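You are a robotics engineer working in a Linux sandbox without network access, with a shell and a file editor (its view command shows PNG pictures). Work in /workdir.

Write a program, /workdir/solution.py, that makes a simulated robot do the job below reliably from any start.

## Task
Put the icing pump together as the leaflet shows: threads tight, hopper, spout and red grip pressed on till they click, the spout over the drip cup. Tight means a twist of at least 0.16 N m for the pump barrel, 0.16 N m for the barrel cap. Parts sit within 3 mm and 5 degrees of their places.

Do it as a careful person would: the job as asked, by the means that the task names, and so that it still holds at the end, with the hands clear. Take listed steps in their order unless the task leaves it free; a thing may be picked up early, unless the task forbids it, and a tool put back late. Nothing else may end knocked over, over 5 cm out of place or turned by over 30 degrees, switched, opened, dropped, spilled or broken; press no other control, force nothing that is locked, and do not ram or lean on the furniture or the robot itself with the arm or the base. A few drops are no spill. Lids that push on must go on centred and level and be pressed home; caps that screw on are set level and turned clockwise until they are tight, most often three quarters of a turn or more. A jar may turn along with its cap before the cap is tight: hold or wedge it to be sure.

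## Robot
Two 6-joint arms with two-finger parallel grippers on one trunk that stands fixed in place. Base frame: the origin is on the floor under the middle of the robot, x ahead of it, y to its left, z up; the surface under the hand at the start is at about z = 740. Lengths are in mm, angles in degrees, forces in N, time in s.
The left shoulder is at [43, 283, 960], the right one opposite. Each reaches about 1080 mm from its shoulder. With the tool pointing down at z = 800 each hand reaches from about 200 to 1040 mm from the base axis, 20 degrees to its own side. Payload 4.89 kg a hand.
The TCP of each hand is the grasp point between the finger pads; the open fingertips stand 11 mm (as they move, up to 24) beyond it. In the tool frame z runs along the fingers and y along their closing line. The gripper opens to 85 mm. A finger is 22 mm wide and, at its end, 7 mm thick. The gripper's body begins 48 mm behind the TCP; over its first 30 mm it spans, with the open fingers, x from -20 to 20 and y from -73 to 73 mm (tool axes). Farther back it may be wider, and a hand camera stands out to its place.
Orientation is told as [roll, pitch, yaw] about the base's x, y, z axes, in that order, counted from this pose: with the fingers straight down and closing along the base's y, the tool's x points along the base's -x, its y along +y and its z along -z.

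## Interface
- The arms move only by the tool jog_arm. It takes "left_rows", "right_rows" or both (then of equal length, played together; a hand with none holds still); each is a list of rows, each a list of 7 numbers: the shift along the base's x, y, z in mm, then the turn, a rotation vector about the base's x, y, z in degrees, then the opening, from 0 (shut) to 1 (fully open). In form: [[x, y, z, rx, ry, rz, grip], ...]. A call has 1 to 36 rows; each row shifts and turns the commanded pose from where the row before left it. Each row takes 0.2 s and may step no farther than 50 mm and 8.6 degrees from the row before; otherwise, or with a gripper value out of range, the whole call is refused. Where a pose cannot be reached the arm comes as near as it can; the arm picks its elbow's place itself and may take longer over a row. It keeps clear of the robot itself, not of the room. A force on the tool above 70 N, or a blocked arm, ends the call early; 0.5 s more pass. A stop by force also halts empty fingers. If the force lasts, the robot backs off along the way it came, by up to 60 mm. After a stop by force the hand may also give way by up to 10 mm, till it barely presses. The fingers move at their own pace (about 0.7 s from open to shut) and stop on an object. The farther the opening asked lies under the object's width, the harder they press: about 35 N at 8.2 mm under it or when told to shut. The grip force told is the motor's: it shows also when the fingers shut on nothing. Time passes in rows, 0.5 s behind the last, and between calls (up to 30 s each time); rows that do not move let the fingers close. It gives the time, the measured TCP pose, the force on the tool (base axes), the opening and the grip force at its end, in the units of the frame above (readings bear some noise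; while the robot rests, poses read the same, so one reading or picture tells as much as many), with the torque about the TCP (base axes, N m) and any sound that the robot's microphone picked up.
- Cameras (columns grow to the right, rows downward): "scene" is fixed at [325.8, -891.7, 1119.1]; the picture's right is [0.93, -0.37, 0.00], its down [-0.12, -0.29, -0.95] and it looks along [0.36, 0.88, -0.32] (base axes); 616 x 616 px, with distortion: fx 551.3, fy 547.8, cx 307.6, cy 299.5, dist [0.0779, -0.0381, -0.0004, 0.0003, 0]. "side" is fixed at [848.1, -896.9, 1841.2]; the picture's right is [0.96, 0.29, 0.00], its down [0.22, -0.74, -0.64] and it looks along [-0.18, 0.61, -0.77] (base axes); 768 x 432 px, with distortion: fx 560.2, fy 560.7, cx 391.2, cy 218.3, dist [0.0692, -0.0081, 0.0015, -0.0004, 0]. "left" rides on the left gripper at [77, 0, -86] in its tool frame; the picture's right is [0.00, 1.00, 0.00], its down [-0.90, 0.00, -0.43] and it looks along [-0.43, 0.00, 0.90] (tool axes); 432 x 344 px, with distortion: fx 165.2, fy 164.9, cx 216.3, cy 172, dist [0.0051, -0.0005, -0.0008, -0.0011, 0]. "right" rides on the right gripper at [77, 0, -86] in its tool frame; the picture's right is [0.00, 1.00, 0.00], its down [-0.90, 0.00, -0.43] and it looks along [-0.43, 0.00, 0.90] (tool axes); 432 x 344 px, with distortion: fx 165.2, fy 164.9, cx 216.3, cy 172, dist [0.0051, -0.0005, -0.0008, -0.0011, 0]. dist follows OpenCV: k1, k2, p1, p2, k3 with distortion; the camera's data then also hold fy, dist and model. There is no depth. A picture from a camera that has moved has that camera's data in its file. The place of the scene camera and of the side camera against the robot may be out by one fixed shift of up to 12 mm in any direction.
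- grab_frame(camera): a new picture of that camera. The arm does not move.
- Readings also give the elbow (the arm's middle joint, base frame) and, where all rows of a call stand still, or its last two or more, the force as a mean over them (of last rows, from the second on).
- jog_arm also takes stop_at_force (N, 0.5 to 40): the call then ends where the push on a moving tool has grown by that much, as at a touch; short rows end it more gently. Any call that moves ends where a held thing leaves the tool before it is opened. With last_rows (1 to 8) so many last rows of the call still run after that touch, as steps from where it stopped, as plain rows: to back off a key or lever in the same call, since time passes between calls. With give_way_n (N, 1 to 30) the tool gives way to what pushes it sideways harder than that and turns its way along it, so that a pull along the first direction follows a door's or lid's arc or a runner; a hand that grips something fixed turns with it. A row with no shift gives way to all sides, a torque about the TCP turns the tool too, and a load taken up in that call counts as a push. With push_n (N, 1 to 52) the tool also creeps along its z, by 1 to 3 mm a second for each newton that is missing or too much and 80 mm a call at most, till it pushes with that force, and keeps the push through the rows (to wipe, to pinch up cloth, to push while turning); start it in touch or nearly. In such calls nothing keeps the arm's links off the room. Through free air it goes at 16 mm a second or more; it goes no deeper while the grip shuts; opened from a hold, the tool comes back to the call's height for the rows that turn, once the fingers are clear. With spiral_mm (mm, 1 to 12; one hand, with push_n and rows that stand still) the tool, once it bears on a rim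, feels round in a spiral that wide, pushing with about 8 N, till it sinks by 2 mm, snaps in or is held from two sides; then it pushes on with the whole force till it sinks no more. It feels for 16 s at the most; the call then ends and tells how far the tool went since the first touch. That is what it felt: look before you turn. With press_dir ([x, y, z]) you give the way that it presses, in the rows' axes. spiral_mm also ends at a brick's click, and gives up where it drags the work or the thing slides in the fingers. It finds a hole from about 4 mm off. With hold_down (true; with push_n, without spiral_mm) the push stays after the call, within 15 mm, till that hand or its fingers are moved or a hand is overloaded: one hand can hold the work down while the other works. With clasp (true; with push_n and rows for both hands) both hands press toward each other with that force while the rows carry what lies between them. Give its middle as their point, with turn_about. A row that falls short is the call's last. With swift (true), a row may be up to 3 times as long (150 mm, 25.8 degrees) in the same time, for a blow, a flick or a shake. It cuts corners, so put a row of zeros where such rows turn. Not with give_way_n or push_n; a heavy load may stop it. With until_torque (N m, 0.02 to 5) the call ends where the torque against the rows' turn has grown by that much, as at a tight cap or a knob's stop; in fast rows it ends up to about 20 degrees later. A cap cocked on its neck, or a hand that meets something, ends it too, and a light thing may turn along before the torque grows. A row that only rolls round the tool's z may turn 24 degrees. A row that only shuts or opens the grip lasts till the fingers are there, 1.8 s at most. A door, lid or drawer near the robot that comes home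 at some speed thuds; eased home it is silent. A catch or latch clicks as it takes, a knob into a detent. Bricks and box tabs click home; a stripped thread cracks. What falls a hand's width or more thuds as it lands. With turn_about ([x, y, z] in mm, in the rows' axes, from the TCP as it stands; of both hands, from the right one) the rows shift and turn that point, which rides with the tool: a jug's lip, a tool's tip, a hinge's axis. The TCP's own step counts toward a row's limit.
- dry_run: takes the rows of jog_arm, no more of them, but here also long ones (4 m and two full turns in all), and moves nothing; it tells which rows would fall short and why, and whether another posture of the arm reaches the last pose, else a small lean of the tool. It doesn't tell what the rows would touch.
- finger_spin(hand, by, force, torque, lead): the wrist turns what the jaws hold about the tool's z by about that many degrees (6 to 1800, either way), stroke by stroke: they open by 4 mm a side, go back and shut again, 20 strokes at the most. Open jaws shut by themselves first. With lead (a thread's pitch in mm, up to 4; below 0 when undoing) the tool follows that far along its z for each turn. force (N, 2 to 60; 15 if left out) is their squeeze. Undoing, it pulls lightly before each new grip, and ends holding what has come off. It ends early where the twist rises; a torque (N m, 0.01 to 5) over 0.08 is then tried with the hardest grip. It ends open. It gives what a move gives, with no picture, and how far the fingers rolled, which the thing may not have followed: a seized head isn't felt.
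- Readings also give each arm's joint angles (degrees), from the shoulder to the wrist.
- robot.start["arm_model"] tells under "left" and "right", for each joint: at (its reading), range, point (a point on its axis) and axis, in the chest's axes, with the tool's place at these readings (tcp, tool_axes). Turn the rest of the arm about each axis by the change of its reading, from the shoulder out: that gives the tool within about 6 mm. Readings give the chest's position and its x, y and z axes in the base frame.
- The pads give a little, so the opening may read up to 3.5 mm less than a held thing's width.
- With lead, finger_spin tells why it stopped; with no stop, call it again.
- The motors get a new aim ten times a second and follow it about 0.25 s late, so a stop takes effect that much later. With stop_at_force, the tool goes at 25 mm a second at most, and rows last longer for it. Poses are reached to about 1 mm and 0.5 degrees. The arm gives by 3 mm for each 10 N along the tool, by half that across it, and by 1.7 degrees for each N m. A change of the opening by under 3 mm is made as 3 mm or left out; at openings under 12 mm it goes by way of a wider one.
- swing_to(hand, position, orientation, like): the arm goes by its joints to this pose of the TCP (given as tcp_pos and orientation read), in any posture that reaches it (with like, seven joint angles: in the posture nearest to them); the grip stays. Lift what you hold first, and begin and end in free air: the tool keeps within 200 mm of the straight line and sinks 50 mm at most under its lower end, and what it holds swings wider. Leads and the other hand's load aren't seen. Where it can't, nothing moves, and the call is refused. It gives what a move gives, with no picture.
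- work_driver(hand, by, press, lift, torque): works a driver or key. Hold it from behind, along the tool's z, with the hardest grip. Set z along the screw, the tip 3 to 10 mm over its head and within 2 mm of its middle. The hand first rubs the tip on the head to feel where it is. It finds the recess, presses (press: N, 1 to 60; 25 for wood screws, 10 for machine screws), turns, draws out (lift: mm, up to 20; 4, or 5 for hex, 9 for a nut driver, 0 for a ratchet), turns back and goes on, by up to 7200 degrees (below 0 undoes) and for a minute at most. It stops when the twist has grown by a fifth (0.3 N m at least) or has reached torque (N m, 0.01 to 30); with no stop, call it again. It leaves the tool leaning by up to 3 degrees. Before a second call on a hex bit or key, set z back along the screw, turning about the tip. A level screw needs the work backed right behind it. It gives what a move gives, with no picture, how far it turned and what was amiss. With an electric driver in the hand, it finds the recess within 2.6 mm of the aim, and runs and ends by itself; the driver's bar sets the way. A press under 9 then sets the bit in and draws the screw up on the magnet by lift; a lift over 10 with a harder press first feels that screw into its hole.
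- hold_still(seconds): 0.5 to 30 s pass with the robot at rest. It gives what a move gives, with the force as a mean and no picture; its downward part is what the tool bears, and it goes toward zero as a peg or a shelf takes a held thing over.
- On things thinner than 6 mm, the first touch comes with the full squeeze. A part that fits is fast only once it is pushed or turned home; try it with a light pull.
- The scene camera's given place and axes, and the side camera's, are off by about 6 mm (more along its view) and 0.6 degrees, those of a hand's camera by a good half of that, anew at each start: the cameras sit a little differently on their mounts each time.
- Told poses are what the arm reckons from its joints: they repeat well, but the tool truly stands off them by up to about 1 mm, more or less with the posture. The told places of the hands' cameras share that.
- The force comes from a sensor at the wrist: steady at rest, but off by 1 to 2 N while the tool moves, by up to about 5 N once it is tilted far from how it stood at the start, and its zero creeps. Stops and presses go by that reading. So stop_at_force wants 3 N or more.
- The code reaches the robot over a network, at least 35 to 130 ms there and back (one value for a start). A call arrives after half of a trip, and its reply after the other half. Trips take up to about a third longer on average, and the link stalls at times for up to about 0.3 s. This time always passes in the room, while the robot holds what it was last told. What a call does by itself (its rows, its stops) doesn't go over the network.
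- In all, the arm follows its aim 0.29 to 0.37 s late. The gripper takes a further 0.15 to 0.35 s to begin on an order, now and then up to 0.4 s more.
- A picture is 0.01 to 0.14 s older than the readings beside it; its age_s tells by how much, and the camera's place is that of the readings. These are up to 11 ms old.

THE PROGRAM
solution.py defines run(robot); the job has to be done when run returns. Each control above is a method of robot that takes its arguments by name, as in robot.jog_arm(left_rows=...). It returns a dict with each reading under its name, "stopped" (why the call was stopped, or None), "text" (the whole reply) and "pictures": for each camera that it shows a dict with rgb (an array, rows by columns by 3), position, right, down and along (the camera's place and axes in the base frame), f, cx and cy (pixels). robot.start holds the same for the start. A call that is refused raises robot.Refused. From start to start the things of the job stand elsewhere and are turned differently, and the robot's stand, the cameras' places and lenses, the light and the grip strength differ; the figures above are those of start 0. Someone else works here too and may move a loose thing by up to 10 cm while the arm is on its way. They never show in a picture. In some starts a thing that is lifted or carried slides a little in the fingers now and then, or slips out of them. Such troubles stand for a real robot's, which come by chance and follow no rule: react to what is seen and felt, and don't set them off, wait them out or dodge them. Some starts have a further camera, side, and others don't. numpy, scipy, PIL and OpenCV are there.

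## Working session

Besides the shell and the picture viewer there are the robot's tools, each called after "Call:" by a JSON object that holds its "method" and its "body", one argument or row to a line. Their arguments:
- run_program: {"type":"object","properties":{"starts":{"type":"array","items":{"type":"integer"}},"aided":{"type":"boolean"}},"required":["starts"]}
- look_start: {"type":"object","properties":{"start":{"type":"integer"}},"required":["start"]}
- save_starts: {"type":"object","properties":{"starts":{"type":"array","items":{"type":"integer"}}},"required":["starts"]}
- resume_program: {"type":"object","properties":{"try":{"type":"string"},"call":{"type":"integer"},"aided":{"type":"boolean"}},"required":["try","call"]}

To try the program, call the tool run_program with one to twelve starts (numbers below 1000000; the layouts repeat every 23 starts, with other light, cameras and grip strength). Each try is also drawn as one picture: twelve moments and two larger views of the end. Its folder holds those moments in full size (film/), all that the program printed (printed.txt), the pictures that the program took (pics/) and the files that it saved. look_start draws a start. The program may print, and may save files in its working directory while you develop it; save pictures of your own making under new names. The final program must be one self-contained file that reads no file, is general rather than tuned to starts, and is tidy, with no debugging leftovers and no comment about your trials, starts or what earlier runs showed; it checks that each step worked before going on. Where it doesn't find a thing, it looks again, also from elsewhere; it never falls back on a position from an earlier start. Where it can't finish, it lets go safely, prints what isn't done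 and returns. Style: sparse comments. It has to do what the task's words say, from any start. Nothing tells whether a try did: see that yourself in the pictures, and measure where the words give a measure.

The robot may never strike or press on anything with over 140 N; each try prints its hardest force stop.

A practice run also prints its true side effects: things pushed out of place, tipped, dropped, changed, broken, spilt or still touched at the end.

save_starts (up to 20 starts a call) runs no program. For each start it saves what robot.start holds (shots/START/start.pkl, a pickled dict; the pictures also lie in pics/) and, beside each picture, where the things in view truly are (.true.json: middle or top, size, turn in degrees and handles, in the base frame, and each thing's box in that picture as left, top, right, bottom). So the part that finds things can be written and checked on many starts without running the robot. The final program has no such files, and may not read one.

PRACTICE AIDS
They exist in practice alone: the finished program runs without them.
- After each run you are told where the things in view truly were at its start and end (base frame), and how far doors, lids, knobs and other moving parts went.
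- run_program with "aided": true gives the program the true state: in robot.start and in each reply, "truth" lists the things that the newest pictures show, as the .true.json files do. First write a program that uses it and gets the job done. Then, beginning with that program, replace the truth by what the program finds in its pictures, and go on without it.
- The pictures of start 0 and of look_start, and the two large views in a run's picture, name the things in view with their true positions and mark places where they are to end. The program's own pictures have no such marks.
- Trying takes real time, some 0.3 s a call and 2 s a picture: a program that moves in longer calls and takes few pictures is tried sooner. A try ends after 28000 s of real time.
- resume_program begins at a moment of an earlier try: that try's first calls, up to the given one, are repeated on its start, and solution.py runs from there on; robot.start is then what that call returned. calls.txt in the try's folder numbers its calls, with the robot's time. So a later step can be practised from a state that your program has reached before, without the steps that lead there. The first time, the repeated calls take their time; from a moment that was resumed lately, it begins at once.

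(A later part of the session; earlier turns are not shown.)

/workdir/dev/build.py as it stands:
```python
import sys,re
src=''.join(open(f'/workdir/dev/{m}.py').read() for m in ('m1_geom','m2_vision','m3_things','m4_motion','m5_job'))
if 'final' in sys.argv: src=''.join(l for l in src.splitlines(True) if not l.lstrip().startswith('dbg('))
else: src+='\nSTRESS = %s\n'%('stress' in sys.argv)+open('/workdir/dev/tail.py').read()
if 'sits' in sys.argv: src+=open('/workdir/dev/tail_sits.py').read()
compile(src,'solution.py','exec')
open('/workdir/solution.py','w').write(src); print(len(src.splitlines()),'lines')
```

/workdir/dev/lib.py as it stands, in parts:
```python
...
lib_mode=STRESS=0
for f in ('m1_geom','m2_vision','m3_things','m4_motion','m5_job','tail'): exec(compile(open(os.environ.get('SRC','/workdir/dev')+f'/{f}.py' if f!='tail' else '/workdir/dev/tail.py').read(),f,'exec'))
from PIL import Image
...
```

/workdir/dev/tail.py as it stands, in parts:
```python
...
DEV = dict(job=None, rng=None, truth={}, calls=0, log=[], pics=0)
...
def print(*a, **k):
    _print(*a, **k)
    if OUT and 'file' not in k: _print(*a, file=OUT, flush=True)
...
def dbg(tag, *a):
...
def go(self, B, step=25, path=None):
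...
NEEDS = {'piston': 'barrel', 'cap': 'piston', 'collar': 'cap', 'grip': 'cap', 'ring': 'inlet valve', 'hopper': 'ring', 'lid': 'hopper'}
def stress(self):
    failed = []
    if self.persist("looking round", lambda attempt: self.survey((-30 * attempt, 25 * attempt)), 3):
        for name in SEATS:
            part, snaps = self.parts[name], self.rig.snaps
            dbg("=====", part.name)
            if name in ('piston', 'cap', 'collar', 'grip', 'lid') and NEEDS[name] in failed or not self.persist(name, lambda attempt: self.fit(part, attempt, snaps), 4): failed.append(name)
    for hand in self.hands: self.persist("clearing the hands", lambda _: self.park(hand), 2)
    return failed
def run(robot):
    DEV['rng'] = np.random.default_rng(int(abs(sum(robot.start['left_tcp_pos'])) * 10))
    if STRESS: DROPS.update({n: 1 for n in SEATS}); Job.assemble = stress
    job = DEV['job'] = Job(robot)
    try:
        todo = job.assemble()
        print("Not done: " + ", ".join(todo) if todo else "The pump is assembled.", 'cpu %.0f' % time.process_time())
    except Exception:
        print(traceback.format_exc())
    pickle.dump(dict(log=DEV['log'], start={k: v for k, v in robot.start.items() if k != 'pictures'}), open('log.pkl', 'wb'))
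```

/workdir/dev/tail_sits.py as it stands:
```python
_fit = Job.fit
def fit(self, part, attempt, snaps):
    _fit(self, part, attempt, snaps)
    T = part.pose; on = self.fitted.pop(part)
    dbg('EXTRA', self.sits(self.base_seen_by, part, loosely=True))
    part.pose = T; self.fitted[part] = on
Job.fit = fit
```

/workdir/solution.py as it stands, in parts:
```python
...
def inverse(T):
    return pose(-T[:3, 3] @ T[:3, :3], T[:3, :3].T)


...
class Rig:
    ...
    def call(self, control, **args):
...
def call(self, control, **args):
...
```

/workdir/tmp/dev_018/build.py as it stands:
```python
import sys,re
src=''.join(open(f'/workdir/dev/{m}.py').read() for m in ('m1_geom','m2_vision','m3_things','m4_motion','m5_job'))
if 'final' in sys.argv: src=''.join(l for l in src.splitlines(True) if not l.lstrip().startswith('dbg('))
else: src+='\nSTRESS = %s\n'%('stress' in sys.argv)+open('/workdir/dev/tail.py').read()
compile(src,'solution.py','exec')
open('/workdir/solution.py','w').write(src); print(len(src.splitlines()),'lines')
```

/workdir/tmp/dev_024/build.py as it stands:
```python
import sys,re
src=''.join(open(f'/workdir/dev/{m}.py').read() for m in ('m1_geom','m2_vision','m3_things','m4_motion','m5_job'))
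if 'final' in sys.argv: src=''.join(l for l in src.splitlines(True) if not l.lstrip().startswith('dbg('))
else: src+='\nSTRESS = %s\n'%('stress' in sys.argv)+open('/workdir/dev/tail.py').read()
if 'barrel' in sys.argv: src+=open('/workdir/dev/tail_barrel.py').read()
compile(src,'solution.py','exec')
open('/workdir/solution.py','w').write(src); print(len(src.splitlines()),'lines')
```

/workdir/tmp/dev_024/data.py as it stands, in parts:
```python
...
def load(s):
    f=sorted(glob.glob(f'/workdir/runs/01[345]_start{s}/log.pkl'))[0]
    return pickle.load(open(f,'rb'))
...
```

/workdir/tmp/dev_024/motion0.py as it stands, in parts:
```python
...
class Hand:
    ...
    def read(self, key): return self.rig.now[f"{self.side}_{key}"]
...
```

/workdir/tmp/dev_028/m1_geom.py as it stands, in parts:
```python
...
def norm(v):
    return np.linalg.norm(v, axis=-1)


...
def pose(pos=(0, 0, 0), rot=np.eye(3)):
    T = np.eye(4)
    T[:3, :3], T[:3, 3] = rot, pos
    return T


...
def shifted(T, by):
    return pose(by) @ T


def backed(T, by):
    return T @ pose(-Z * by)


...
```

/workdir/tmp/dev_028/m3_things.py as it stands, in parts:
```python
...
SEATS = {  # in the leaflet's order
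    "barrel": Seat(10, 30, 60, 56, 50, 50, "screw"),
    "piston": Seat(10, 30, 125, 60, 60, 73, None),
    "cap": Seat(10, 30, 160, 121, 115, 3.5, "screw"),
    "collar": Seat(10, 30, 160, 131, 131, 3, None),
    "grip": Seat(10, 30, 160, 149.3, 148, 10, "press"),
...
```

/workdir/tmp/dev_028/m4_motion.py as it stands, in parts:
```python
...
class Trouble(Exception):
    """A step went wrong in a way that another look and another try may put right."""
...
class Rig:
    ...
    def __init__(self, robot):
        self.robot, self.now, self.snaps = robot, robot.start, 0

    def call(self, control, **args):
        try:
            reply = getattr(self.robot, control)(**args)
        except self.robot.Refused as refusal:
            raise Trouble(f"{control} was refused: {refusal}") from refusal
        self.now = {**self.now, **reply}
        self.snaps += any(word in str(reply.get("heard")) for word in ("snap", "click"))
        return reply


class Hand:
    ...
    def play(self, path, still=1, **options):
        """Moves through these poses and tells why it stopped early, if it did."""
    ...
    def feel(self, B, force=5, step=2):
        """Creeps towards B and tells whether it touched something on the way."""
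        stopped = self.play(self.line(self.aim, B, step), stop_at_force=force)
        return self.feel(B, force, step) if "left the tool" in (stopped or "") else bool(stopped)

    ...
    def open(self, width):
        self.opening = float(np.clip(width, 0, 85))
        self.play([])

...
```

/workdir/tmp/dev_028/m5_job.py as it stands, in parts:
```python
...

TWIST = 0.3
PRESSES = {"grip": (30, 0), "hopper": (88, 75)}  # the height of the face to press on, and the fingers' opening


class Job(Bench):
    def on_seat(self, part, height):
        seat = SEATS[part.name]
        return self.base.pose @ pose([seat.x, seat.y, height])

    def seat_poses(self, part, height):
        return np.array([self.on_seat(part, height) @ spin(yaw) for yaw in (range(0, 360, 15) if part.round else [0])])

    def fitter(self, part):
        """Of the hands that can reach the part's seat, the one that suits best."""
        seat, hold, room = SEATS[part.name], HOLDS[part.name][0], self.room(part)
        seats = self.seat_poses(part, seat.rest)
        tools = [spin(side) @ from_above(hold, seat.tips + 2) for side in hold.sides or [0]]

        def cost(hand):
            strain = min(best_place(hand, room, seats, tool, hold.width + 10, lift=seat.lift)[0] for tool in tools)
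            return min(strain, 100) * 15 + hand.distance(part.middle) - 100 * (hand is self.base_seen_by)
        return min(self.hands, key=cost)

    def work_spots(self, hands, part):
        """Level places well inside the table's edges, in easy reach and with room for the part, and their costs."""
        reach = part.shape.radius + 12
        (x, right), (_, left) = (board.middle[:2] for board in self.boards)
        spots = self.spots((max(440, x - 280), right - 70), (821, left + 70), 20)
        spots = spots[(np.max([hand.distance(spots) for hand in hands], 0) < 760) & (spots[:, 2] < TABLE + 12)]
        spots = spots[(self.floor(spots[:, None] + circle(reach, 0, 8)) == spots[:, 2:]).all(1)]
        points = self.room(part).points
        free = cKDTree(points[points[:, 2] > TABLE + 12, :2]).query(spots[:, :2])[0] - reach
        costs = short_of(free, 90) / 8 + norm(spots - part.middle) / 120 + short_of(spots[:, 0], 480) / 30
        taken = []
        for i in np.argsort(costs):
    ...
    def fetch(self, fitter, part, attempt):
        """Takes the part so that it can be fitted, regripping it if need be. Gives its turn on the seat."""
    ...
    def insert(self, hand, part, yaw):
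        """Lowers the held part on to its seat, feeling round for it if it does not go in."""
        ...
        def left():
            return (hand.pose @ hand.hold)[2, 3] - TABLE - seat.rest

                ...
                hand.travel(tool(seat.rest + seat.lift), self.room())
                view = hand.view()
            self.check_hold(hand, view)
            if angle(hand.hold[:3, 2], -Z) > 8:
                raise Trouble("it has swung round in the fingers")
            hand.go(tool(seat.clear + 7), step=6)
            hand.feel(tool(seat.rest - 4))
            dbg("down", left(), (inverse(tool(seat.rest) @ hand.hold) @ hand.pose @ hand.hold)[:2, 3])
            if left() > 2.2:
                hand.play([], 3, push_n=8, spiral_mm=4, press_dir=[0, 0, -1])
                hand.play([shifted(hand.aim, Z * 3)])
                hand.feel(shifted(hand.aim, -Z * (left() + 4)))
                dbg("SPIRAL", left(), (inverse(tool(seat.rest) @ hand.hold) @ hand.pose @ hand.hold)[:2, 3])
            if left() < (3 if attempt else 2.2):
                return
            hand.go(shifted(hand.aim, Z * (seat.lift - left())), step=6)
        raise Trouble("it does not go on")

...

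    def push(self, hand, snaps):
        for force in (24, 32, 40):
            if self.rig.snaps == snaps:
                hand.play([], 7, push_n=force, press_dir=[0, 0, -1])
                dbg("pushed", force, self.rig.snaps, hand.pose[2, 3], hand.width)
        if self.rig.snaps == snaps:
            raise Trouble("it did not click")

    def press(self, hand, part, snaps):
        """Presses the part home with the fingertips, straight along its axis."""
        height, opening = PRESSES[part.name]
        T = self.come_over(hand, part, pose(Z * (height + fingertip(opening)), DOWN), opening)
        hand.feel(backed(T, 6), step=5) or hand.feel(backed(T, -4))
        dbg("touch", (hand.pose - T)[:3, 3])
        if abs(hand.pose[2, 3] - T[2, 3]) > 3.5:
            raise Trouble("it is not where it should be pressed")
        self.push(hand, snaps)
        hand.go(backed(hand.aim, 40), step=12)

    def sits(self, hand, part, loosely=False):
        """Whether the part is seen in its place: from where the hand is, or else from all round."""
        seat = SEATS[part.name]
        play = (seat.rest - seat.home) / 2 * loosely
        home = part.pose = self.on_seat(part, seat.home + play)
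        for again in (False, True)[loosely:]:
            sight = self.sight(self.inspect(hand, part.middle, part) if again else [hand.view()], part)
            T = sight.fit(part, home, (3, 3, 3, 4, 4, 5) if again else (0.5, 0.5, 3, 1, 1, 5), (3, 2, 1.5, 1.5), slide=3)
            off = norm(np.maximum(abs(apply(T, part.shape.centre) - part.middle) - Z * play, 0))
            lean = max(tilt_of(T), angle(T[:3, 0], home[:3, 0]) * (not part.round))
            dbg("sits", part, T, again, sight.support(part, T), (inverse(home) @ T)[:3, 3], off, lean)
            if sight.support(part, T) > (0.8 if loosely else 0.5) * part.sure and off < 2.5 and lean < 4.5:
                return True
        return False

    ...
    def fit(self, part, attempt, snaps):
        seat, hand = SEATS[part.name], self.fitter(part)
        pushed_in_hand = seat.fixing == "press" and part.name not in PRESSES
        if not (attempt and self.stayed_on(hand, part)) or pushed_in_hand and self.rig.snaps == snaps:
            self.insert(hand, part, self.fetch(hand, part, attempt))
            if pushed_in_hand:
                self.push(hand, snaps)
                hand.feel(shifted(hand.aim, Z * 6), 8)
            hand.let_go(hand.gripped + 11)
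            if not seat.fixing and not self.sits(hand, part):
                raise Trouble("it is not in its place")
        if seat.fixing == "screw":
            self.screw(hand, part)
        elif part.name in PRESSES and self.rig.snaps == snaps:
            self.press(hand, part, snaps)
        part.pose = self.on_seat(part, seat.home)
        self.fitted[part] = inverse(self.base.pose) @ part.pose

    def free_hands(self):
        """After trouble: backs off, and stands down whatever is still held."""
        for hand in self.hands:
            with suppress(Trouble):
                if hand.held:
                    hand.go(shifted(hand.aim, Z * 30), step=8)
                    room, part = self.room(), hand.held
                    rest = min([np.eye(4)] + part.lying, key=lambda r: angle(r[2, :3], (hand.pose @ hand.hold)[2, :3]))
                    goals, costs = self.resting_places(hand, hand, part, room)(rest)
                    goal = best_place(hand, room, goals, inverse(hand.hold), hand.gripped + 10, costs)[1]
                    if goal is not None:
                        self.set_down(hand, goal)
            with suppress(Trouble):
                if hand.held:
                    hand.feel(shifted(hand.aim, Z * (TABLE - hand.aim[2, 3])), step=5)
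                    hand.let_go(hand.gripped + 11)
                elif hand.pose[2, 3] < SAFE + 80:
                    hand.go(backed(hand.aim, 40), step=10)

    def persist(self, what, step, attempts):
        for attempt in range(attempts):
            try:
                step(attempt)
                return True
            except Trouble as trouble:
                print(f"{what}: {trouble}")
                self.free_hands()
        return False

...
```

```bash
cd /workdir; grep -n -A40 "===== lid" runs/034_start2/dbg.txt | cut -c1-220 | head -60; grep -n -A22 "===== hopper" runs/034_start2/dbg.txt | cut -c1-200 | tail -14; echo; for f in runs/02[3-7]*/dbg.txt runs/034*/dbg.txt; do echo -n "$f: "; sed -n '/===== lid/,$p' $f | grep -E " down |SPIRAL|SLID|heard" | sed -E 's/^ *\[[^]]*\] //' | tr '\n' ';' | cut -c1-200; echo; done
```

```text
191:  [491 p155 1362s] ===== lid
192-  [497 p158 1376s] track lid [524.1 381.3 755. ] t0 {err [ 0.1 -0.7 -0. ] 0} [0.66 0.66 0.66 0.15 0.14 0.15] True
193-  [497 p158 1376s] plan left [-10.40 [19.60 13 30 0 None 0] 35.60 True 0.00 180.00 [583.57 115.14 880.01] 0.01]
194-  [500 p159 1382s] pre-grasp lid [523.7 380.8 755. ] t0 {err [-0.3 -1.2 -0. ] 0} 0.45 [-0.42 -0.47 -0.  ]
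195-  [503 p159 1388s] gripped 19.70 32.60
196-  [505 p159 1392s] stopped stopped in row 5 (left hand): the held thing left the tool; the commanded pose is now the measured one
197-lid: the lid slipped out
198-  [513 p162 1408s] track lid [525.  382.6 755. ] t0 {err [-0.  -0.4 -0. ] 0} [0.09 0.59 0.26 0.24 0.13 0.13] True
199-  [513 p162 1408s] plan left [-10.40 [19.60 13 30 0 None 0] 35.60 True 0.00 180.00 [583.57 115.14 880.01] 0.01]
200-  [516 p163 1417s] pre-grasp lid [524.7 382.7 755. ] t0 {err [-0.3 -0.3 -0. ] 0} 0.59 [-0.29  0.14 -0.  ]
201-  [519 p163 1423s] gripped 19.70 32.60
202-  [522 p164 1432s] hover base base [661.2  85.9 780.4] t0 {err [-0.8 -1.1  3.4] 0} 0.55 [-0.57  0.2 ] 0.90
203-  [522 p164 1432s] in hand lid [584.5 114.3 924.3] t1 {err [-0.5 -0.7  0.3] 1} 0.54 0.55 [ 0.33 -0.05 -0.18] [ 0.01  1.15 -0.  ] 1.11
204-  [524 p164 1436s] down 5.59 [ 0.64 -0.3 ]
205-  [525 p164 1445s] heard pop
206-  [525 p164 1445s] stopped stopped in row 3 (left hand): it sank and bears again, or is held from two sides; the commanded pose is now the measured one
207-  [527 p164 1448s] SPIRAL -0.70 [-1.33  1.11]
208-  [530 p165 1451s] sits lid [582.7 115.4 895.3] t0 {err [-0.3 -0.6  0.3] 0} False 0.55 [-0.96  0.25  0.3 ] 0.95 0.33
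209-  [537 p168 1466s] sits lid [582.2 115.5 895.3] t1 {err [-0.8 -0.5  0.3] 1} True 0.53 [-1.12  0.14  0.27] 1.41 1.12
210-  [537 p168 1466s] EXTRA True
211-The pump is assembled. cpu 185
185-  [481 p152 1341s] touch [-0.27  0.17 -0.03]
186-  [482 p152 1344s] heard snap
187-  [482 p152 1344s] pushed 24 3 899.90 78.70
188-  [483 p152 1345s] stopped stopped in row 4 (left hand): the held thing left the tool; the commanded pose is now the measured one
189-  [491 p155 1362s] sits hopper [584.1 115.3 843.4] t0 {err [ 0.1 -0.7  0.4] 0} True 0.49 [ 0.79  0.42 -0.34] 0.56 0.45
190-  [491 p155 1362s] EXTRA True
191-  [491 p155 1362s] ===== lid
192-  [497 p158 1376s] track lid [524.1 381.3 755. ] t0 {err [ 0.1 -0.7 -0. ] 0} [0.66 0.66 0.66 0.15 0.14 0.15] True
193-  [497 p158 1376s] plan left [-10.40 [19.60 13 30 0 None 0] 35.60 True 0.00 180.00 [583.57 115.14 880.01] 0.01]
194-  [500 p159 1382s] pre-grasp lid [523.7 380.8 755. ] t0 {err [-0.3 -1.2 -0. ] 0} 0.45 [-0.42 -0.47 -0.  ]
195-  [503 p159 1388s] gripped 19.70 32.60
196-  [505 p159 1392s] stopped stopped in row 5 (left hand): the held thing left the tool; the commanded pose is now the measured one
197-lid: the lid slipped out
198-  [513 p162 1408s] track lid [525.  382.6 755. ] t0 {err [-0.  -0.4 -0. ] 0} [0.09 0.59 0.26 0.24 0.13 0.13] True

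runs/023_start26/dbg.txt: 
runs/023_start27/dbg.txt: 
runs/023_start28/dbg.txt: 
runs/023_start29/dbg.txt: 
runs/023_start30/dbg.txt: 
runs/023_start32/dbg.txt: 
runs/023_start33/dbg.txt: 
runs/023_start35/dbg.txt: 
runs/023_start36/dbg.txt: 
runs/024_start230/dbg.txt: down 0.59 [0.15 1.03];

runs/024_start231/dbg.txt: down 0.28 [0.66 0.09];

runs/024_start235/dbg.txt: down 0.07 [ 0.55 -0.16];

runs/024_start239/dbg.txt: down 0.13 [ 0.62 -0.75];

runs/024_start240/dbg.txt: down 0.20 [-0.67 -0.33];

runs/024_start242/dbg.txt: SLID;down -0.79 [ 0.03 -1.13];

runs/024_start244/dbg.txt: down -0.04 [-0.11 -0.57];

runs/024_start245/dbg.txt: down 4.29 [-0.33  1.01];SPIRAL -0.01 [1.06 0.31];

runs/024_start246/dbg.txt: down 0.97 [-0.17  0.06];

runs/024_start249/dbg.txt: down 0.18 [-0.09  1.1 ];

runs/027_start278/dbg.txt: SLID;down -0.05 [0.78 0.31];

runs/027_start279/dbg.txt: down 0.19 [-0.62 -0.19];

runs/027_start280/dbg.txt: down 0.80 [ 0.33 -0.41];

runs/027_start283/dbg.txt: down 0.88 [ 0.55 -0.47];

runs/027_start287/dbg.txt: down -3.79 [0.22 0.7 ];

runs/027_start293/dbg.txt: down 0.77 [-0.18 -0.39];

runs/027_start294/dbg.txt: down 0.40 [ 0.2  -0.18];

runs/027_start296/dbg.txt: down 4.58 [-0.21 -0.1 ];SPIRAL 0.08 [ 1.07 -0.27];

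runs/027_start297/dbg.txt: down 0.12 [-0.18 -0.5 ];

runs/027_start298/dbg.txt: down -0.16 [-0.85  0.28];

runs/034_start13/dbg.txt: down 0.50 [-0.01  0.05];

runs/034_start14/dbg.txt: SLID;down -0.67 [-0.08 -0.6 ];

runs/034_start2/dbg.txt: down 5.59 [ 0.64 -0.3 ];heard pop;SPIRAL -0.70 [-1.33  1.11];

runs/034_start418/dbg.txt: down -0.03 [ 0.07 -0.55];

runs/034_start511/dbg.txt: down 0.17 [-0.1  -0.04];

runs/034_start544/dbg.txt: down 0.39 [0.13 0.62];

runs/034_start562/dbg.txt: down 0.25 [0.48 0.6 ];

runs/034_start573/dbg.txt: down 0.27 [ 0.67 -0.33];

runs/034_start594/dbg.txt: SLID;down 7.21 [-1.34  0.27];SPIRAL 3.92 [-1.28 -0.27];down 3.81 [-0.54  0.76];heard pop;SPIRAL 4.11 [1.23 4.72];down 4.11 [-0.78  0.95];SPIRAL 1.91 [-1.14  0.64];
```

```bash
cd /workdir; mkdir -p tmp/dev_034 && cp dev/m?_*.py dev/tail*.py tmp/dev_034/
python - <<'E'
import re
def sub(path, old, new, count=1):
    s=open(path).read(); assert s.count(old)>=1, (path, old); assert count!=1 or s.count(old)==1, (path, old, s.count(old))
    open(path,'w').write(s.replace(old,new))
m4='dev/m4_motion.py'; m5='dev/m5_job.py'
sub(m4,'self.robot, self.now, self.snaps = robot, robot.start, 0','self.robot, self.now, self.heard = robot, robot.start, []')
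sub(m4,'self.snaps += any(word in str(reply.get("heard")) for word in ("snap", "click"))','self.heard += re.findall("snap|click|pop", str(reply.get("heard")))')
sub(m5,'''class Job(Bench):
    def on_seat''','''class Job(Bench):
    def __init__(self, robot):
        super().__init__(robot)
        self.clicked = []

    @property
    def todo(self):
        return [part for part in map(self.parts.get, SEATS) if part not in self.fitted]

    def listen(self, part):
        """Takes note of what has been heard during the work on this part, and tells whether it has clicked home."""
        while self.rig.heard:
            sound = self.rig.heard.pop(0)
            if sound == "pop" and self.clicked:
                loose = min(self.clicked, key=lambda other: norm(self.on_seat(other, 0) - self.on_seat(part, 0)).sum())
                self.clicked.remove(loose)
                self.fitted.pop(loose, None)
                raise Trouble(f"the {loose.name} has popped off")
            if sound != "pop" and SEATS[part.name].fixing == "press" and part not in self.clicked:
                self.clicked.append(part)
        return part in self.clicked

    def on_seat''')
sub(m5,'''            if left() > 2.2:
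                hand.play([], 3, push_n=8''','''            if part.name == "lid":  # its bevel takes it in once it is let go; feeling round would lever the hopper off
                if left() < 9:
                    return
            elif left() > 2.2:
                hand.play([], 3, push_n=8''')
sub(m5,'''    def push(self, hand, snaps):
        for force in (24, 32, 40):
            if self.rig.snaps == snaps:
                hand.play([], 7, push_n=force, press_dir=[0, 0, -1])
                dbg("pushed", force, self.rig.snaps, hand.pose[2, 3], hand.width)
        if self.rig.snaps == snaps:
            raise Trouble("it did not click")

    def press(self, hand, part, snaps):''','''    def push(self, hand, part):
        for force in (24, 32, 40):
            if not self.listen(part):
                hand.play([], 7, push_n=force, press_dir=[0, 0, -1])
                dbg("pushed", force, self.rig.heard, hand.pose[2, 3], hand.width)
        if not self.listen(part):
            raise Trouble("it did not click")

    def press(self, hand, part):''')
sub(m5,'''        self.push(hand, snaps)
        hand.go(backed(hand.aim, 40), step=12)''','''        self.push(hand, part)
        hand.go(backed(hand.aim, 40), step=12)''')
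sub(m5,'''and off < 2.5 and lean < 4.5:''','''and off < 2.5 and lean < most:''')
sub(m5,'''        play = (seat.rest - seat.home) / 2 * loosely
''','''        play, most = (seat.rest - seat.home) / 2 * loosely, np.clip(150 / part.shape.radius, 3, 8)
''')
sub(m5,'''    def fit(self, part, attempt, snaps):''','''    def fit(self, part, attempt):''')
sub(m5,'''or pushed_in_hand and self.rig.snaps == snaps:
            self.insert(hand, part, self.fetch(hand, part, attempt))
            if pushed_in_hand:
                self.push(hand, snaps)
                hand.feel(shifted(hand.aim, Z * 6), 8)
            hand.let_go''','''or pushed_in_hand and not self.listen(part):
            self.insert(hand, part, self.fetch(hand, part, attempt))
            if pushed_in_hand:
                self.push(hand, part)
                hand.feel(shifted(hand.aim, Z * 6), 8)
            self.listen(part)
            hand.let_go''')
sub(m5,'''        elif part.name in PRESSES and self.rig.snaps == snaps:
            self.press(hand, part, snaps)
''','''        elif part.name in PRESSES and not self.listen(part):
            self.press(hand, part)
        self.listen(part)
''')
s=open(m5).read(); i=s.index('    def persist(')
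s=s[:i]+'''    def attempt(self, what, step, *args):
        try:
            step(*args)
            return True
        except MISHAPS as trouble:
            print(f"{what}: {trouble}")
            self.free_hands()
            return False

    def assemble(self):
        """Fits the parts in order, as far as it can."""
        tries = Counter()
        if any(self.attempt("looking round", self.survey, (-30 * n, 25 * n)) for n in range(3)):
            while self.todo and tries[self.todo[0]] < 8:
                part = self.todo[0]
                dbg("=====", part.name)
                self.attempt(part.name, self.fit, part, tries[part])
                tries[part] += 1
        for hand in self.hands * 2:
            self.attempt("clearing the hands", self.park, hand)


def run(robot):
    job = Job(robot)
    job.assemble()
    print("Not done: " + ", ".join(part.name for part in job.todo) if job.todo else "The pump is assembled.")
'''
s=s.replace('with suppress(Trouble):','with suppress(*MISHAPS):')
s=s.replace('''TWIST = 0.3
''','''TWIST = 0.3
MISHAPS = Trouble, ValueError, IndexError  # the last two come of a search that has nothing to choose from
''')
open(m5,'w').write(s)
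t='dev/tail.py'; s=open(t).read()
a=s.index('def stress(self):'); b=s.index('def run(robot):')
s=s[:a]+'''def stress(self):
    failed = []
    if any(self.attempt("looking round", self.survey, (-30 * n, 25 * n)) for n in range(3)):
        for name in SEATS:
            part = self.parts[name]
            dbg("=====", part.name)
            if name in ('piston', 'cap', 'collar', 'grip', 'lid') and NEEDS[name] in failed or not any(self.attempt(name, self.fit, part, n) for n in range(4)): failed.append(name)
    for hand in self.hands * 2: self.attempt("clearing the hands", self.park, hand)
'''+s[b:]
s=s.replace('todo = job.assemble()','job.assemble(); todo = [p.name for p in job.todo]')
s=s.replace("    job = DEV['job'] = Job(robot)\n","    job = DEV['job'] = Job(robot)\n    globals()['MISHAPS'] = (Trouble,)\n")
open(t,'w').write(s)
t='dev/tail_sits.py'; s=open(t).read(); open(t,'w').write(s.replace(', snaps',''))
E
head -30 dev/m1_geom.py; grep -n "def norm" -A4 dev/m1_geom.py; cat dev/t_hold3.py; cat dev/t_hold4.py; cat dev/lib.py
```

```text
"""Assembles the icing pump in the leaflet's order, finding every part with the hand cameras."""
from collections import namedtuple
from contextlib import suppress
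from functools import cached_property, lru_cache

import cv2
import numpy as np
from scipy.spatial import ConvexHull, cKDTree
from scipy.spatial.transform import Rotation

# ---------------------------------------------------------------- geometry (mm, degrees)

X, Y, Z = np.eye(3)
DOWN = np.diag([-1.0, 1.0, -1.0])


def turn(vec):
    return Rotation.from_rotvec(vec, degrees=True).as_matrix()


def turn_of(rot):
    return Rotation.from_matrix(rot).as_rotvec(degrees=True)


def norm(v):
    return np.linalg.norm(v, axis=-1)


def unit(v):
    v = np.asarray(v, float)
25:def norm(v):
26-    return np.linalg.norm(v, axis=-1)
27-
28-
29-def unit(v):
exec(open('/workdir/dev/lib.py').read())
import types
P=make_parts(); D=pickle.load(open('/workdir/tmp/inhand.pkl','rb')); half=int(sys.argv[1]); R=[]
def dbg(*a): pass
def cen(n,T): return apply(T,[0,-32.5,39.5] if n=='spout' else P[n].shape.centre)
for d in D[half::2]:
    h=types.SimpleNamespace(held=P[d['name']],pose=d['tool'],hold=d['hold'],width=d['width']); t=d['truth']; A=d['tool'][:3,:3]
    Bench.check_hold(None,h,view_of(d)); out=[d['tool']@d['hold'],d['tool']@h.hold]
    R.append(dict(run=d['run'],n=d['n'],k=d['k'],name=d['name'],err=[(cen(d['name'],U)-t['centre'])@A for U in out],tilt=[tilt_of(U) for U in out],tt=t['tilt'],tooltilt=180-tilt_of(d['tool']),acc=h.hold is not d['hold']))
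pickle.dump(R,open('/workdir/tmp/holdb%d.pkl'%half,'wb'))
from lib import *
import glob
P=make_parts(); D=[]
def cen(n,T): return apply(T,[0,-32.5,39.5] if n=='spout' else P[n].shape.centre)
for f in sorted(glob.glob('/workdir/runs/0*/log.pkl')):
    r=f.split('/')[3]
    if r[:3] not in ('017','019','023','024','027','034'): continue
    d=pickle.load(open(f,'rb')); k=0; cams={}
    pics=[e for e in d['log'] if e['kind']=='pic']
    for s in('right','left'):
        cams[s]=Camera(); V=[view_of(e) for e in pics[:16] if e['side']==s]
        if V: cams[s].balance(V)
    for e in pics:
        if e['held'] and e['truth']:
            t=[t for t in e['truth'] if t['name']==tname(e['held'])]
            if t:
                t=t[0]; T=e['tool']@e['hold']; dv=(t['centre']-cen(e['held'],T))@e['tool'][:3,:3]; k+=1
                if norm(dv)>3 or k%5==0:
                    e=dict(e,run=r,name=e['held'],truth=t,white=cams[e['side']].white,exposure=cams[e['side']].exposure); D.append(e)
                    if norm(dv)>3: print(r,e['n'],e['held'],dv.round(1),'tilt %.0f -> %.0f'%(tilt_of(T),t['tilt']),'tool lean %.0f'%(180-tilt_of(e['tool'])))
pickle.dump(D,open('/workdir/tmp/inhand2.pkl','wb')); print(len(D))
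import sys, time, pickle, os
sys.path.insert(0,'/workdir/dev')
from data import *
lib_mode=STRESS=0
for f in ('m1_geom','m2_vision','m3_things','m4_motion','m5_job','tail'): exec(compile(open(os.environ.get('SRC','/workdir/dev')+f'/{f}.py' if f!='tail' else '/workdir/dev/tail.py').read(),f,'exec'))
from PIL import Image
NAMES={'barrel':'pump barrel','cap':'barrel cap','collar':'stroke collar','grip':'plunger grip','ring':'gasket ring','cup':'drip cup','lid':'hopper lid','base':'pump base','leaflet':'pump leaflet'}
def tname(n): return NAMES.get(n,n)
def views_of(d):
    cams={s:Camera() for s in('left','right')}; V=[]
    for l in d['log']:
        v=View(l['pic'],cams[l['side']],l['width']); v.tag,v.side=l['tag'],l['side']; V.append(v)
    for s in cams: cams[s].balance([v for v in V if v.side==s and v.tag=='survey'])
    return cams,V
def draw(v,items,scale=2,box=None,free=None):
    im=np.uint8(cv2.resize(np.float32(v.rgb)/255,None,fx=scale,fy=scale,interpolation=cv2.INTER_CUBIC).clip(0,1)*255)
    if free is not None: im[cv2.resize(np.uint8(free),None,fx=scale,fy=scale,interpolation=cv2.INTER_NEAREST)==0,2]=120
    for sh,T in items:
        e=apply(inverse(T),v.eye); pts,_=sh.outline(e,norm(e-sh.centre)/165/scale*3); uv=v.project(apply(T,pts))
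        for a,b in (uv+0.5)*scale-0.5:
            if 0<=a<im.shape[1]-1 and 0<=b<im.shape[0]-1: im[int(round(b)),int(round(a))]=(255,0,255)
    if box:
        c=np.clip(v.project(apply(items[0][1],items[0][0].centre))*scale,0,v.size*scale).astype(int); im=np.pad(im,((box,box),(box,box),(0,0)))[c[1]+box//2:c[1]+box+box//2,c[0]+box//2:c[0]+box+box//2]
    return im
def save(ims,cols,f='/workdir/tmp/m.png'):
    h=max(i.shape[0] for i in ims); w=max(i.shape[1] for i in ims); W=np.zeros((h*((len(ims)+cols-1)//cols),w*cols,3),np.uint8)
    for k,i in enumerate(ims): W[h*(k//cols):h*(k//cols)+i.shape[0],w*(k%cols):w*(k%cols)+i.shape[1]]=i
    Image.fromarray(W).save(f)
def spots_in(x0,x1,y0,y1,step=4,z=740.): return grid(np.arange(x0,x1,step),np.arange(y0,y1,step),[z])
np.set_printoptions(precision=2,suppress=True,linewidth=160)
def run_log(r): return pickle.load(open(f'/workdir/runs/{r}/log.pkl','rb'))['log']
def view_of(e):
    cam=Camera(); cam.error,cam.white,cam.exposure=e['error'],e['white'],e.get('exposure',1.0); p=dict(e['pic']); p['rgb']=cv2.imdecode(p['png'],1)
    return View(p,cam,e['width'])
class Still:
    class Refused(Exception): pass
    def __init__(s,start): s.start=start
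def job_at(r,n):
    """the job's beliefs at picture n of a run"""
    d=pickle.load(open(f'/workdir/runs/{r}/log.pkl','rb')); pics={e['n']:e for e in d['log'] if e['kind']=='pic'}; job=DEV['job']=Job(Still(d['start'])); e=pics[n]
    for t in (job.base,job.leaflet,*job.boards,*job.parts.values()): t.pose=e['poses'].get(t.name)
    job.fitted={job.parts[k]:inverse(job.base.pose)@job.parts[k].pose for k in e['fitted']}
    for k in range(1,n+1):
        for t in pics[k]['truth'] or []: DEV['truth'][t['name']]=t
    return job,pics
```

```bash
cd /workdir; sed -i 's/^from collections import namedtuple/import re\nfrom collections import Counter, namedtuple/' dev/m1_geom.py; head -5 dev/m1_geom.py; cat dev/tail_barrel.py | cut -c1-260; sed -n '486,496p' runs/034_start2/calls.txt | cut -c1-200; head -3 runs/034_start2/calls.txt | cut -c1-200; ls runs/034_start2
```

```text
"""Assembles the icing pump in the leaflet's order, finding every part with the hand cameras."""
import re
from collections import Counter, namedtuple
from contextlib import suppress
from functools import cached_property, lru_cache

def go(self, B, step=25, path=None):
    rng = DEV['rng']
    if self.held and path and DEV.get('arm'):
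        DEV['arm'] = False; k = int(rng.integers(1, max(2, min(len(path) - 2, 34)))); n = len(path); path = path[:k + 3]
        rows = [[*(b[:3, 3] - a[:3, 3]), *turn_of(b[:3, :3] @ a[:3, :3].T), self.opening / 85 if i < k else min(1, (self.gripped + 8) / 85)] for i, (a, b) in enumerate(zip([self.aim] + path, path))]
        self.opening = min(85, self.gripped + 8); self.rig.call('jog_arm', **{self.side + '_rows': np.array(rows).tolist()}); self.aim = self.pose
        P = path[min(k + 1, len(path) - 1)] @ self.hold; DEV['drop'] = (k, n, apply(P, self.held.shape.centre), tilt_of(P), DEV['job'].floor.gap(apply(P, self.held.shape.hull)))
        self.held.pose, name, self.held = self.pose @ self.hold, self.held.name, None
        raise Trouble(f"the {name} was dropped for the test")
    return _go(self, B, step, path)
Hand.go = go
def run(robot):
    DEV['rng'] = rng = np.random.default_rng(int(abs(sum(robot.start['left_tcp_pos'])) * 10))
    job = DEV['job'] = Job(robot); job.survey((0, 0)); part = job.parts['barrel']; hand = job.hands[0]; job.base_seen_by = hand; v = int(rng.integers(2))
    for trial in range(9):
        LOW[0] = (10, 16)[(trial + v) % 2]; DEV['arm'] = True; DEV['drop'] = None
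        try:
            job.fetch(hand, part, 0); hand.travel(job.on_seat(part, 82) @ spin(heading((inverse(job.base.pose) @ hand.pose @ hand.hold)[:3, 0])) @ inverse(hand.hold), job.room())
        except Trouble as e:
            job.free_hands()
            if not DEV['drop']: print(e); continue
        job.rig.call('hold_still', seconds=5); job.rig.call('grab_frame', camera='scene'); hand.view(); t = DEV['truth']['pump barrel']; k, n, c, tilt, h = DEV['drop']
        print('RESULT low %d k %d/%d tilt %.0f h %.0f at %s -> %.0f mm t%d z%d' % (LOW[0], k, n, tilt, h, c.round(), norm(c[:2] - t['centre'][:2]), t['tilt'], t['centre'][2]))
        if t['centre'][2] < 700: break
        part.pose = shifted(part.pose, t['centre'] - part.middle)
486 1351.7 s jog_arm
487 1351.8 s grab_frame
488 1357.4 s jog_arm
489 1357.5 s grab_frame
490 1361.7 s jog_arm
491 1361.8 s grab_frame
492 1366.1 s jog_arm
493 1366.2 s grab_frame
494 1370.4 s jog_arm
495 1370.5 s grab_frame
496 1375.5 s jog_arm
1 4.0 s jog_arm
2 7.7 s jog_arm
3 7.8 s grab_frame
calls.txt
dbg.txt
film
film.png
log.pkl
pics
printed.txt
solution.py
```

```bash
cd /workdir; cat > dev/mk_resume.py <<'E'
import sys,pickle,base64,subprocess
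run,n,tail=sys.argv[1],int(sys.argv[2]),sys.argv[3]
subprocess.run(['python','/workdir/dev/build.py'])
d=pickle.load(open(f'/workdir/runs/{run}/log.pkl','rb')); pics=[e for e in d['log'] if e['kind']=='pic' and e['n']<=n]; e=pics[-1]
cams={p['side']:(p['error'],p['white'],p['exposure']) for p in pics}
state=dict(start={k:v for k,v in d['start'].items() if k!='truth'},poses=e['poses'],fitted=e['fitted'],cams=cams,side=e['side'])
print(e['call'],e['fitted'],e['side'])
open('/workdir/solution.py','a').write('''
import base64
STATE=pickle.loads(base64.b64decode(%r))
def resumed(robot):
    class R:
        start={**STATE['start'],**robot.start}; Refused=robot.Refused
        def __getattr__(s,k): return getattr(robot,k)
    job=DEV['job']=Job(R()); globals()['MISHAPS']=(Trouble,)
    for t in (job.base,job.leaflet,*job.boards,*job.parts.values()): t.pose=STATE['poses'].get(t.name)
    job.fitted={job.parts[k]:inverse(job.base.pose)@job.parts[k].pose for k in STATE['fitted']}
    job.clicked=[p for p in job.fitted if SEATS[p.name].fixing=='press']
    for h in job.hands:
        h.camera.error,h.camera.white,h.camera.exposure=STATE['cams'][h.side]; h.opening=min(85,h.width)
        if h.side==STATE['side']: job.base_seen_by=h
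    return job
'''%base64.b64encode(pickle.dumps(state))+open(f'/workdir/dev/{tail}.py').read())
E
cat > dev/tail_lid.py <<'E'
def show(job,tag):
    job.rig.call('grab_frame',camera='scene'); b=DEV['truth']['pump base']; l,h=DEV['truth']['hopper lid'],DEV['truth']['hopper']
    print('RESULT',tag,'lid-hopper',np.round(np.array(l['centre'])-h['centre'],1),'tilt',l['tilt'],'hopper z',h['centre'][2],h['tilt'])
_insert=Job.insert
def insert(self,hand,part,yaw):
    keep=SEATS['lid']; off=DEV.pop('off',None)
    if off is not None: SEATS['lid']=keep._replace(x=keep.x+off[0],y=keep.y+off[1])
    try: _insert(self,hand,part,yaw)
    finally: SEATS['lid']=keep
Job.insert=insert
def run(robot):
    rng=DEV['rng']=np.random.default_rng(1); job=resumed(robot); lid,hop=job.parts['lid'],job.parts['hopper']
    hop.pose=job.on_seat(hop,59); job.fitted[hop]=inverse(job.base.pose)@hop.pose; job.clicked.append(hop)
    try:
      for trial in range(10):
        a=trial*2.4; r=(1.8,2.4,3.0,3.8,2.0)[trial%5]; DEV['off']=r*np.array([np.cos(a),np.sin(a)]); job.fitted.pop(lid,None)
        print('TRIAL',DEV['off'].round(1),r)
        for n in range(4):
            part=job.todo[0]; ok=job.attempt(part.name,job.fit,part,n+(part is hop)); show(job,'%s %d %s'%(part.name,n,ok))
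            if not job.todo: break
    except Exception: print(traceback.format_exc())
    pickle.dump(dict(log=DEV['log']), open('log.pkl', 'wb'))
E
python dev/mk_resume.py 034_start2 155 tail_lid
```

```text
1754 lines
491 ['barrel', 'piston', 'cap', 'collar', 'grip', 'inlet valve', 'outlet valve', 'ring', 'cup', 'spout'] left
```

Call:
{"method": "resume_program", "body": {
  "try": "034_start2",
  "call": 491,
  "aided": true
}}

```text
start 2: the program ran to its end; ended at 2082 s after 356 calls; force stops 0; side effects: none; picture: runs/035_start2/film.png
truly, at the start (base frame, mm): pump base middle [662.0, 87.0, 777.0], turned 0.0 degrees; inlet valve middle [609.0, 202.0, 750.0], turned 39.0 degrees; outlet valve middle [722.0, 284.0, 769.0], turned -53.0 degrees; gasket ring middle [701.0, 370.0, 754.0], turned -89.0 degrees; hopper lid middle [524.0, 382.0, 755.0], turned -6.0 degrees; drip cup middle [797.0, 311.0, 765.0], turned -89.0 degrees; piston middle [696.0, -136.0, 800.0], turned -167.0 degrees; stroke collar middle [608.0, -195.0, 757.0], turned 145.0 degrees; hopper middle [793.0, 495.0, 794.0], turned -134.0 degrees; pump barrel middle [902.0, -184.0, 761.0], turned -97.0 degrees; barrel cap middle [828.0, -232.0, 758.0], turned 117.0 degrees; plunger grip middle [643.0, -415.0, 755.0], turned 41.0 degrees; spout middle [756.0, -378.0, 758.0], turned -80.0 degrees; hopper board middle [711.0, 385.0, 751.0], turned -89.0 degrees; barrel board middle [726.0, -227.0, 756.0], turned -89.0 degrees
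truly, at the end (base frame, mm): pump base middle [662.0, 87.0, 777.0], turned 0.0 degrees; inlet valve middle [584.0, 115.0, 809.0], turned -123.0 degrees; outlet valve middle [747.0, 117.0, 809.0], turned 87.0 degrees; gasket ring middle [584.0, 116.0, 794.0], turned -31.0 degrees; hopper lid middle [584.0, 116.0, 895.0], turned 32.0 degrees; drip cup middle [747.0, 41.0, 773.0], turned 6.0 degrees; piston middle [672.0, 116.0, 850.0], turned -93.0 degrees; stroke collar middle [672.0, 116.0, 878.0], turned -171.0 degrees; hopper middle [584.0, 116.0, 843.0], turned -135.0 degrees; pump barrel middle [672.0, 117.0, 828.0], turned 3.0 degrees; barrel cap middle [672.0, 117.0, 863.0], turned 116.0 degrees; plunger grip middle [672.0, 116.0, 903.0], turned -90.0 degrees; spout middle [747.0, 85.0, 830.0], turned 0.0 degrees; hopper board middle [712.0, 385.0, 751.0], turned -89.0 degrees; pump leaflet middle [994.0, 80.0, 873.0], turned -91.0 degrees; barrel board middle [726.0, -227.0, 756.0], turned -89.0 degrees
TRIAL [1.8 0. ] 1.8
lid: the lid slipped out
RESULT lid 0 False lid-hopper [-52. 265. -87.] tilt 2 hopper z 843.0 0
RESULT lid 1 True lid-hopper [-1.  0. 52.] tilt 0 hopper z 843.0 0
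TRIAL [-1.8  1.6] 2.4
RESULT lid 0 True lid-hopper [ 0.  0. 52.] tilt 0 hopper z 843.0 0
TRIAL [ 0.3 -3. ] 3.0
lid: it is not in its place
RESULT lid 0 False lid-hopper [ 0. -2. 57.] tilt 5 hopper z 843.0 0
RESULT lid 1 True lid-hopper [ 0. -1. 52.] tilt 0 hopper z 843.0 0
TRIAL [2.3 3. ] 3.8
lid: it is not in its place
RESULT lid 0 False lid-hopper [ 0.  2. 56.] tilt 5 hopper z 843.0 0
RESULT lid 1 True lid-hopper [ 0. -1. 52.] tilt 0 hopper z 843.0 0
TRIAL [-2.  -0.3] 2.0
RESULT lid 0 True lid-hopper [ 0.  0. 52.] tilt 0 hopper z 843.0 0
TRIAL [ 1.5 -1. ] 1.8
RESULT lid 0 True lid-hopper [ 0.  0. 52.] tilt 0 hopper z 843.0 0
TRIAL [-0.6  2.3] 2.4
RESULT lid 0 True lid-hopper [ 0.  1. 52.] tilt 0 hopper z 843.0 0
TRIAL [-1.4 -2.7] 3.0
lid: it is not in its place
RESULT lid 0 False lid-hopper [-1. -1. 56.] tilt 4 hopper z 843.0 0
RESULT lid 1 True lid-hopper [ 0.  0. 52.] tilt 0 hopper z 843.0 0
TRIAL [3.6 1.3] 3.8
RESULT lid 0 True lid-hopper [ 2.  1. 57.] tilt 5 hopper z 843.0 0
TRIAL [-1.8  0.8] 2.0
RESULT lid 0 True lid-hopper [ 0.  0. 52.] tilt 0 hopper z 843.0 0
```

```bash
cd /workdir; grep -E "TRIAL|RESULT| down |sits|heard|track lid" runs/035_start2/dbg.txt | cut -c1-200
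```

```text
TRIAL [1.8 0. ] 1.8
  [6 p3 1375s] track lid [524.2 381.4 755. ] t0 {err [ 0.2 -0.6 -0. ] 0} [0.66 0.66 0.16 0.14 0.12 0.16] True
RESULT lid 0 False lid-hopper [-52. 265. -87.] tilt 2 hopper z 843.0 0
  [23 p7 1407s] track lid [531.6 380.3 758. ] t0 {err [-0.4 -0.7  2. ] -2} [0.04 0.58 0.22 0.15 0.04 0.14] True
  [34 p9 1436s] down 2.98 [0.46 0.52]
  [37 p10 1440s] sits lid [582.9 115.6 895.9] t0 {err [-0.1 -0.4  0.9] 0} False 0.56 [-0.57  0.45  0.85] 1.21 0.48
RESULT lid 1 True lid-hopper [-1.  0. 52.] tilt 0 hopper z 843.0 0
TRIAL [-1.8  1.6] 2.4
  [45 p13 1457s] track lid [582.8 115.3 895.6] t0 {err [-0.2 -0.7  0.6] 0} [0.06 0.46 0.46 0.28 0.10 0.10 0.09 0.08 0.09] False
  [56 p15 1480s] down 5.27 [ 0.45 -0.09]
  [59 p16 1484s] sits lid [583.5 115.6 895.6] t1 {err [-0.5 -0.4  0.6] 1} False 0.53 [0.17 0.47 0.57] 0.74 0.91
RESULT lid 0 True lid-hopper [ 0.  0. 52.] tilt 0 hopper z 843.0 0
TRIAL [ 0.3 -3. ] 3.0
  [67 p19 1501s] track lid [583.7 115.2 895.3] t0 {err [-0.3 -0.8  0.3] 0} [0.06 0.44 0.26 0.15 0.17 0.12 0.10 0.09 0.08] False
  [78 p21 1525s] down 6.97 [-0.55  0.32]
  [81 p22 1529s] sits lid [583.  113.9 902.2] t3 {err [-1.  -0.1  2.2] -2} False 0.48 [-0.66 -2.03  7.22] 7.33 2.99
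  [88 p25 1545s] sits lid [583.4 113.2 900. ] t6 {err [-0.6 -0.8  0. ] 1} True 0.52 [-0.11 -3.52  5.13] 5.39 6.27
RESULT lid 0 False lid-hopper [ 0. -2. 57.] tilt 5 hopper z 843.0 0
  [95 p28 1558s] sits lid [583.4 113.2 900.2] t6 {err [-0.6 -0.8  0.2] 1} True 0.51 [-0.1  -3.59  5.24] 5.50 6.31
  [101 p31 1570s] track lid [583.3 113.2 899.7] t6 {err [-0.7 -0.8 -0.3] 1} [0.07 0.44 0.44 0.27 0.10 0.09 0.09 0.07 0.09] False
  [120 p37 1619s] down -1.26 [0.15 0.38]
  [123 p38 1622s] sits lid [583.8 114.9 895.5] t0 {err [-0.2 -0.1  0.5] 0} False 0.51 [ 0.67 -0.27  0.53] 0.82 0.45
RESULT lid 1 True lid-hopper [ 0. -1. 52.] tilt 0 hopper z 843.0 0
TRIAL [2.3 3. ] 3.8
  [131 p41 1638s] track lid [583.7 114.7 895.9] t0 {err [-0.3 -0.3  0.9] 0} [0.07 0.43 0.26 0.14 0.10 0.10 0.09 0.08 0.08] False
  [142 p43 1663s] down 7.28 [-0.21  0.17]
  [145 p44 1666s] sits lid [584.3 117.4 898.9] t2 {err [ 0.3 -0.6 -0.1] -3} False 0.48 [1.18 2.84 3.94] 4.62 2.48
  [152 p47 1683s] sits lid [584.  117.1 899.5] t4 {err [-0.  -0.9  0.5] -1} True 0.50 [1.07 2.89 4.52] 4.93 3.94
RESULT lid 0 False lid-hopper [ 0.  2. 56.] tilt 5 hopper z 843.0 0
  [159 p50 1695s] sits lid [583.9 117.2 899.2] t4 {err [-0.1 -0.8  0.2] -1} True 0.51 [1.15 2.99 4.24] 4.73 4.05
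  [165 p53 1707s] track lid [583.9 117.3 899.3] t4 {err [-0.1 -0.7  0.3] -1} [0.06 0.40 0.40 0.22 0.16 0.10 0.09 0.08 0.09] False
  [176 p55 1728s] down 0.48 [ 0.52 -0.15]
  [179 p56 1732s] sits lid [583.9 114.4 895.8] t0 {err [-0.1 -0.6  0.8] 0} False 0.51 [ 0.69 -0.87  0.77] 1.26 0.44
RESULT lid 1 True lid-hopper [ 0. -1. 52.] tilt 0 hopper z 843.0 0
TRIAL [-2.  -0.3] 2.0
  [187 p59 1747s] track lid [583.7 114.7 895.1] t0 {err [-0.3 -0.3  0.1] 0} [0.07 0.43 0.43 0.25 0.17 0.09 0.09 0.09 0.08] False
  [198 p61 1772s] down 4.37 [1.33 0.51]
  [201 p62 1775s] sits lid [583.1 115.5 895.6] t1 {err [-0.9 -0.5  0.6] 1} False 0.54 [0.06 0.23 0.59] 0.71 0.97
RESULT lid 0 True lid-hopper [ 0.  0. 52.] tilt 0 hopper z 843.0 0
TRIAL [ 1.5 -1. ] 1.8
  [209 p65 1792s] track lid [583.1 115.5 895.6] t0 {err [-0.9 -0.5  0.6] 0} [0.06 0.43 0.41 0.26 0.11 0.10 0.09 0.08 0.09] False
  [221 p67 1817s] down 6.35 [-0.03  0.65]
  [224 p68 1821s] sits lid [583.5 115.5 895.8] t1 {err [-0.5 -0.5  0.8] 1} False 0.55 [0.47 0.3  0.75] 0.84 0.92
RESULT lid 0 True lid-hopper [ 0.  0. 52.] tilt 0 hopper z 843.0 0
TRIAL [-0.6  2.3] 2.4
  [233 p71 1839s] track lid [583.8 115.1 895.4] t0 {err [-0.2 -0.9  0.4] 0} [0.05 0.47 0.47 0.29 0.10 0.10 0.08 0.07 0.08] False
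  [244 p73 1863s] down 4.59 [ 0.68 -0.93]
  [247 p74 1866s] sits lid [583.2 116.2 895.4] t1 {err [-0.8 -0.8  0.4] 1} False 0.53 [0.24 1.14 0.43] 1.13 1.34
RESULT lid 0 True lid-hopper [ 0.  1. 52.] tilt 0 hopper z 843.0 0
TRIAL [-1.4 -2.7] 3.0
  [255 p77 1883s] track lid [583.4 116.2 895.3] t0 {err [-0.6 -0.8  0.3] 0} [0.06 0.48 0.47 0.16 0.10 0.10 0.10 0.10 0.09] False
  [274 p83 1930s] down 6.36 [0.85 1.46]
  [277 p84 1933s] sits lid [582.9 114.9 899.7] t3 {err [-0.1 -0.1  0.7] -1} False 0.53 [-1.1  -0.73  4.68] 4.71 2.55
  [284 p87 1949s] sits lid [582.8 114.6 899.3] t5 {err [-0.2 -0.4  0.3] 1} True 0.54 [-1.25 -1.72  4.39] 4.44 4.61
RESULT lid 0 False lid-hopper [-1. -1. 56.] tilt 4 hopper z 843.0 0
  [291 p90 1962s] sits lid [582.8 114.6 899.3] t5 {err [-0.2 -0.4  0.3] 1} True 0.51 [-1.33 -1.69  4.34] 4.40 4.64
  [297 p93 1974s] track lid [582.9 114.6 899.3] t5 {err [-0.1 -0.4  0.3] 1} [0.07 0.43 0.43 0.26 0.16 0.11 0.10 0.09 0.08] False
  [308 p95 2001s] down 0.20 [0.17 0.15]
  [311 p96 2004s] sits lid [583.4 115.8 895.5] t1 {err [-0.6 -0.2  0.5] 1} False 0.35 [0.37 0.47 0.53] 0.70 1.25
RESULT lid 1 True lid-hopper [ 0.  0. 52.] tilt 0 hopper z 843.0 0
TRIAL [3.6 1.3] 3.8
  [319 p99 2019s] track lid [583.5 115.7 895.7] t0 {err [-0.5 -0.3  0.7] 0} [0.06 0.45 0.45 0.16 0.11 0.09 0.08 0.08 0.08] False
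  [330 p101 2040s] down 8.01 [0.08 0.07]
  [333 p102 2043s] sits lid [584.8 116.5 896.6] t1 {err [-1.2 -0.5 -3.4] -4} False 0.34 [1.56 1.26 1.59] 2.45 0.54
RESULT lid 0 True lid-hopper [ 2.  1. 57.] tilt 5 hopper z 843.0 0
TRIAL [-1.8  0.8] 2.0
  [341 p105 2058s] track lid [585.7 116.5 899.6] t7 {err [-0.3 -0.5 -0.4] 2} [0.07 0.38 0.26 0.22 0.12 0.11 0.10 0.10 0.10] False
  [352 p107 2079s] down 4.83 [ 1.26 -0.11]
  [355 p108 2082s] sits lid [583.3 115.2 895.6] t1 {err [-0.7 -0.8  0.6] 1} False 0.35 [ 0.1  -0.25  0.57] 0.60 0.97
RESULT lid 0 True lid-hopper [ 0.  0. 52.] tilt 0 hopper z 843.0 0
```

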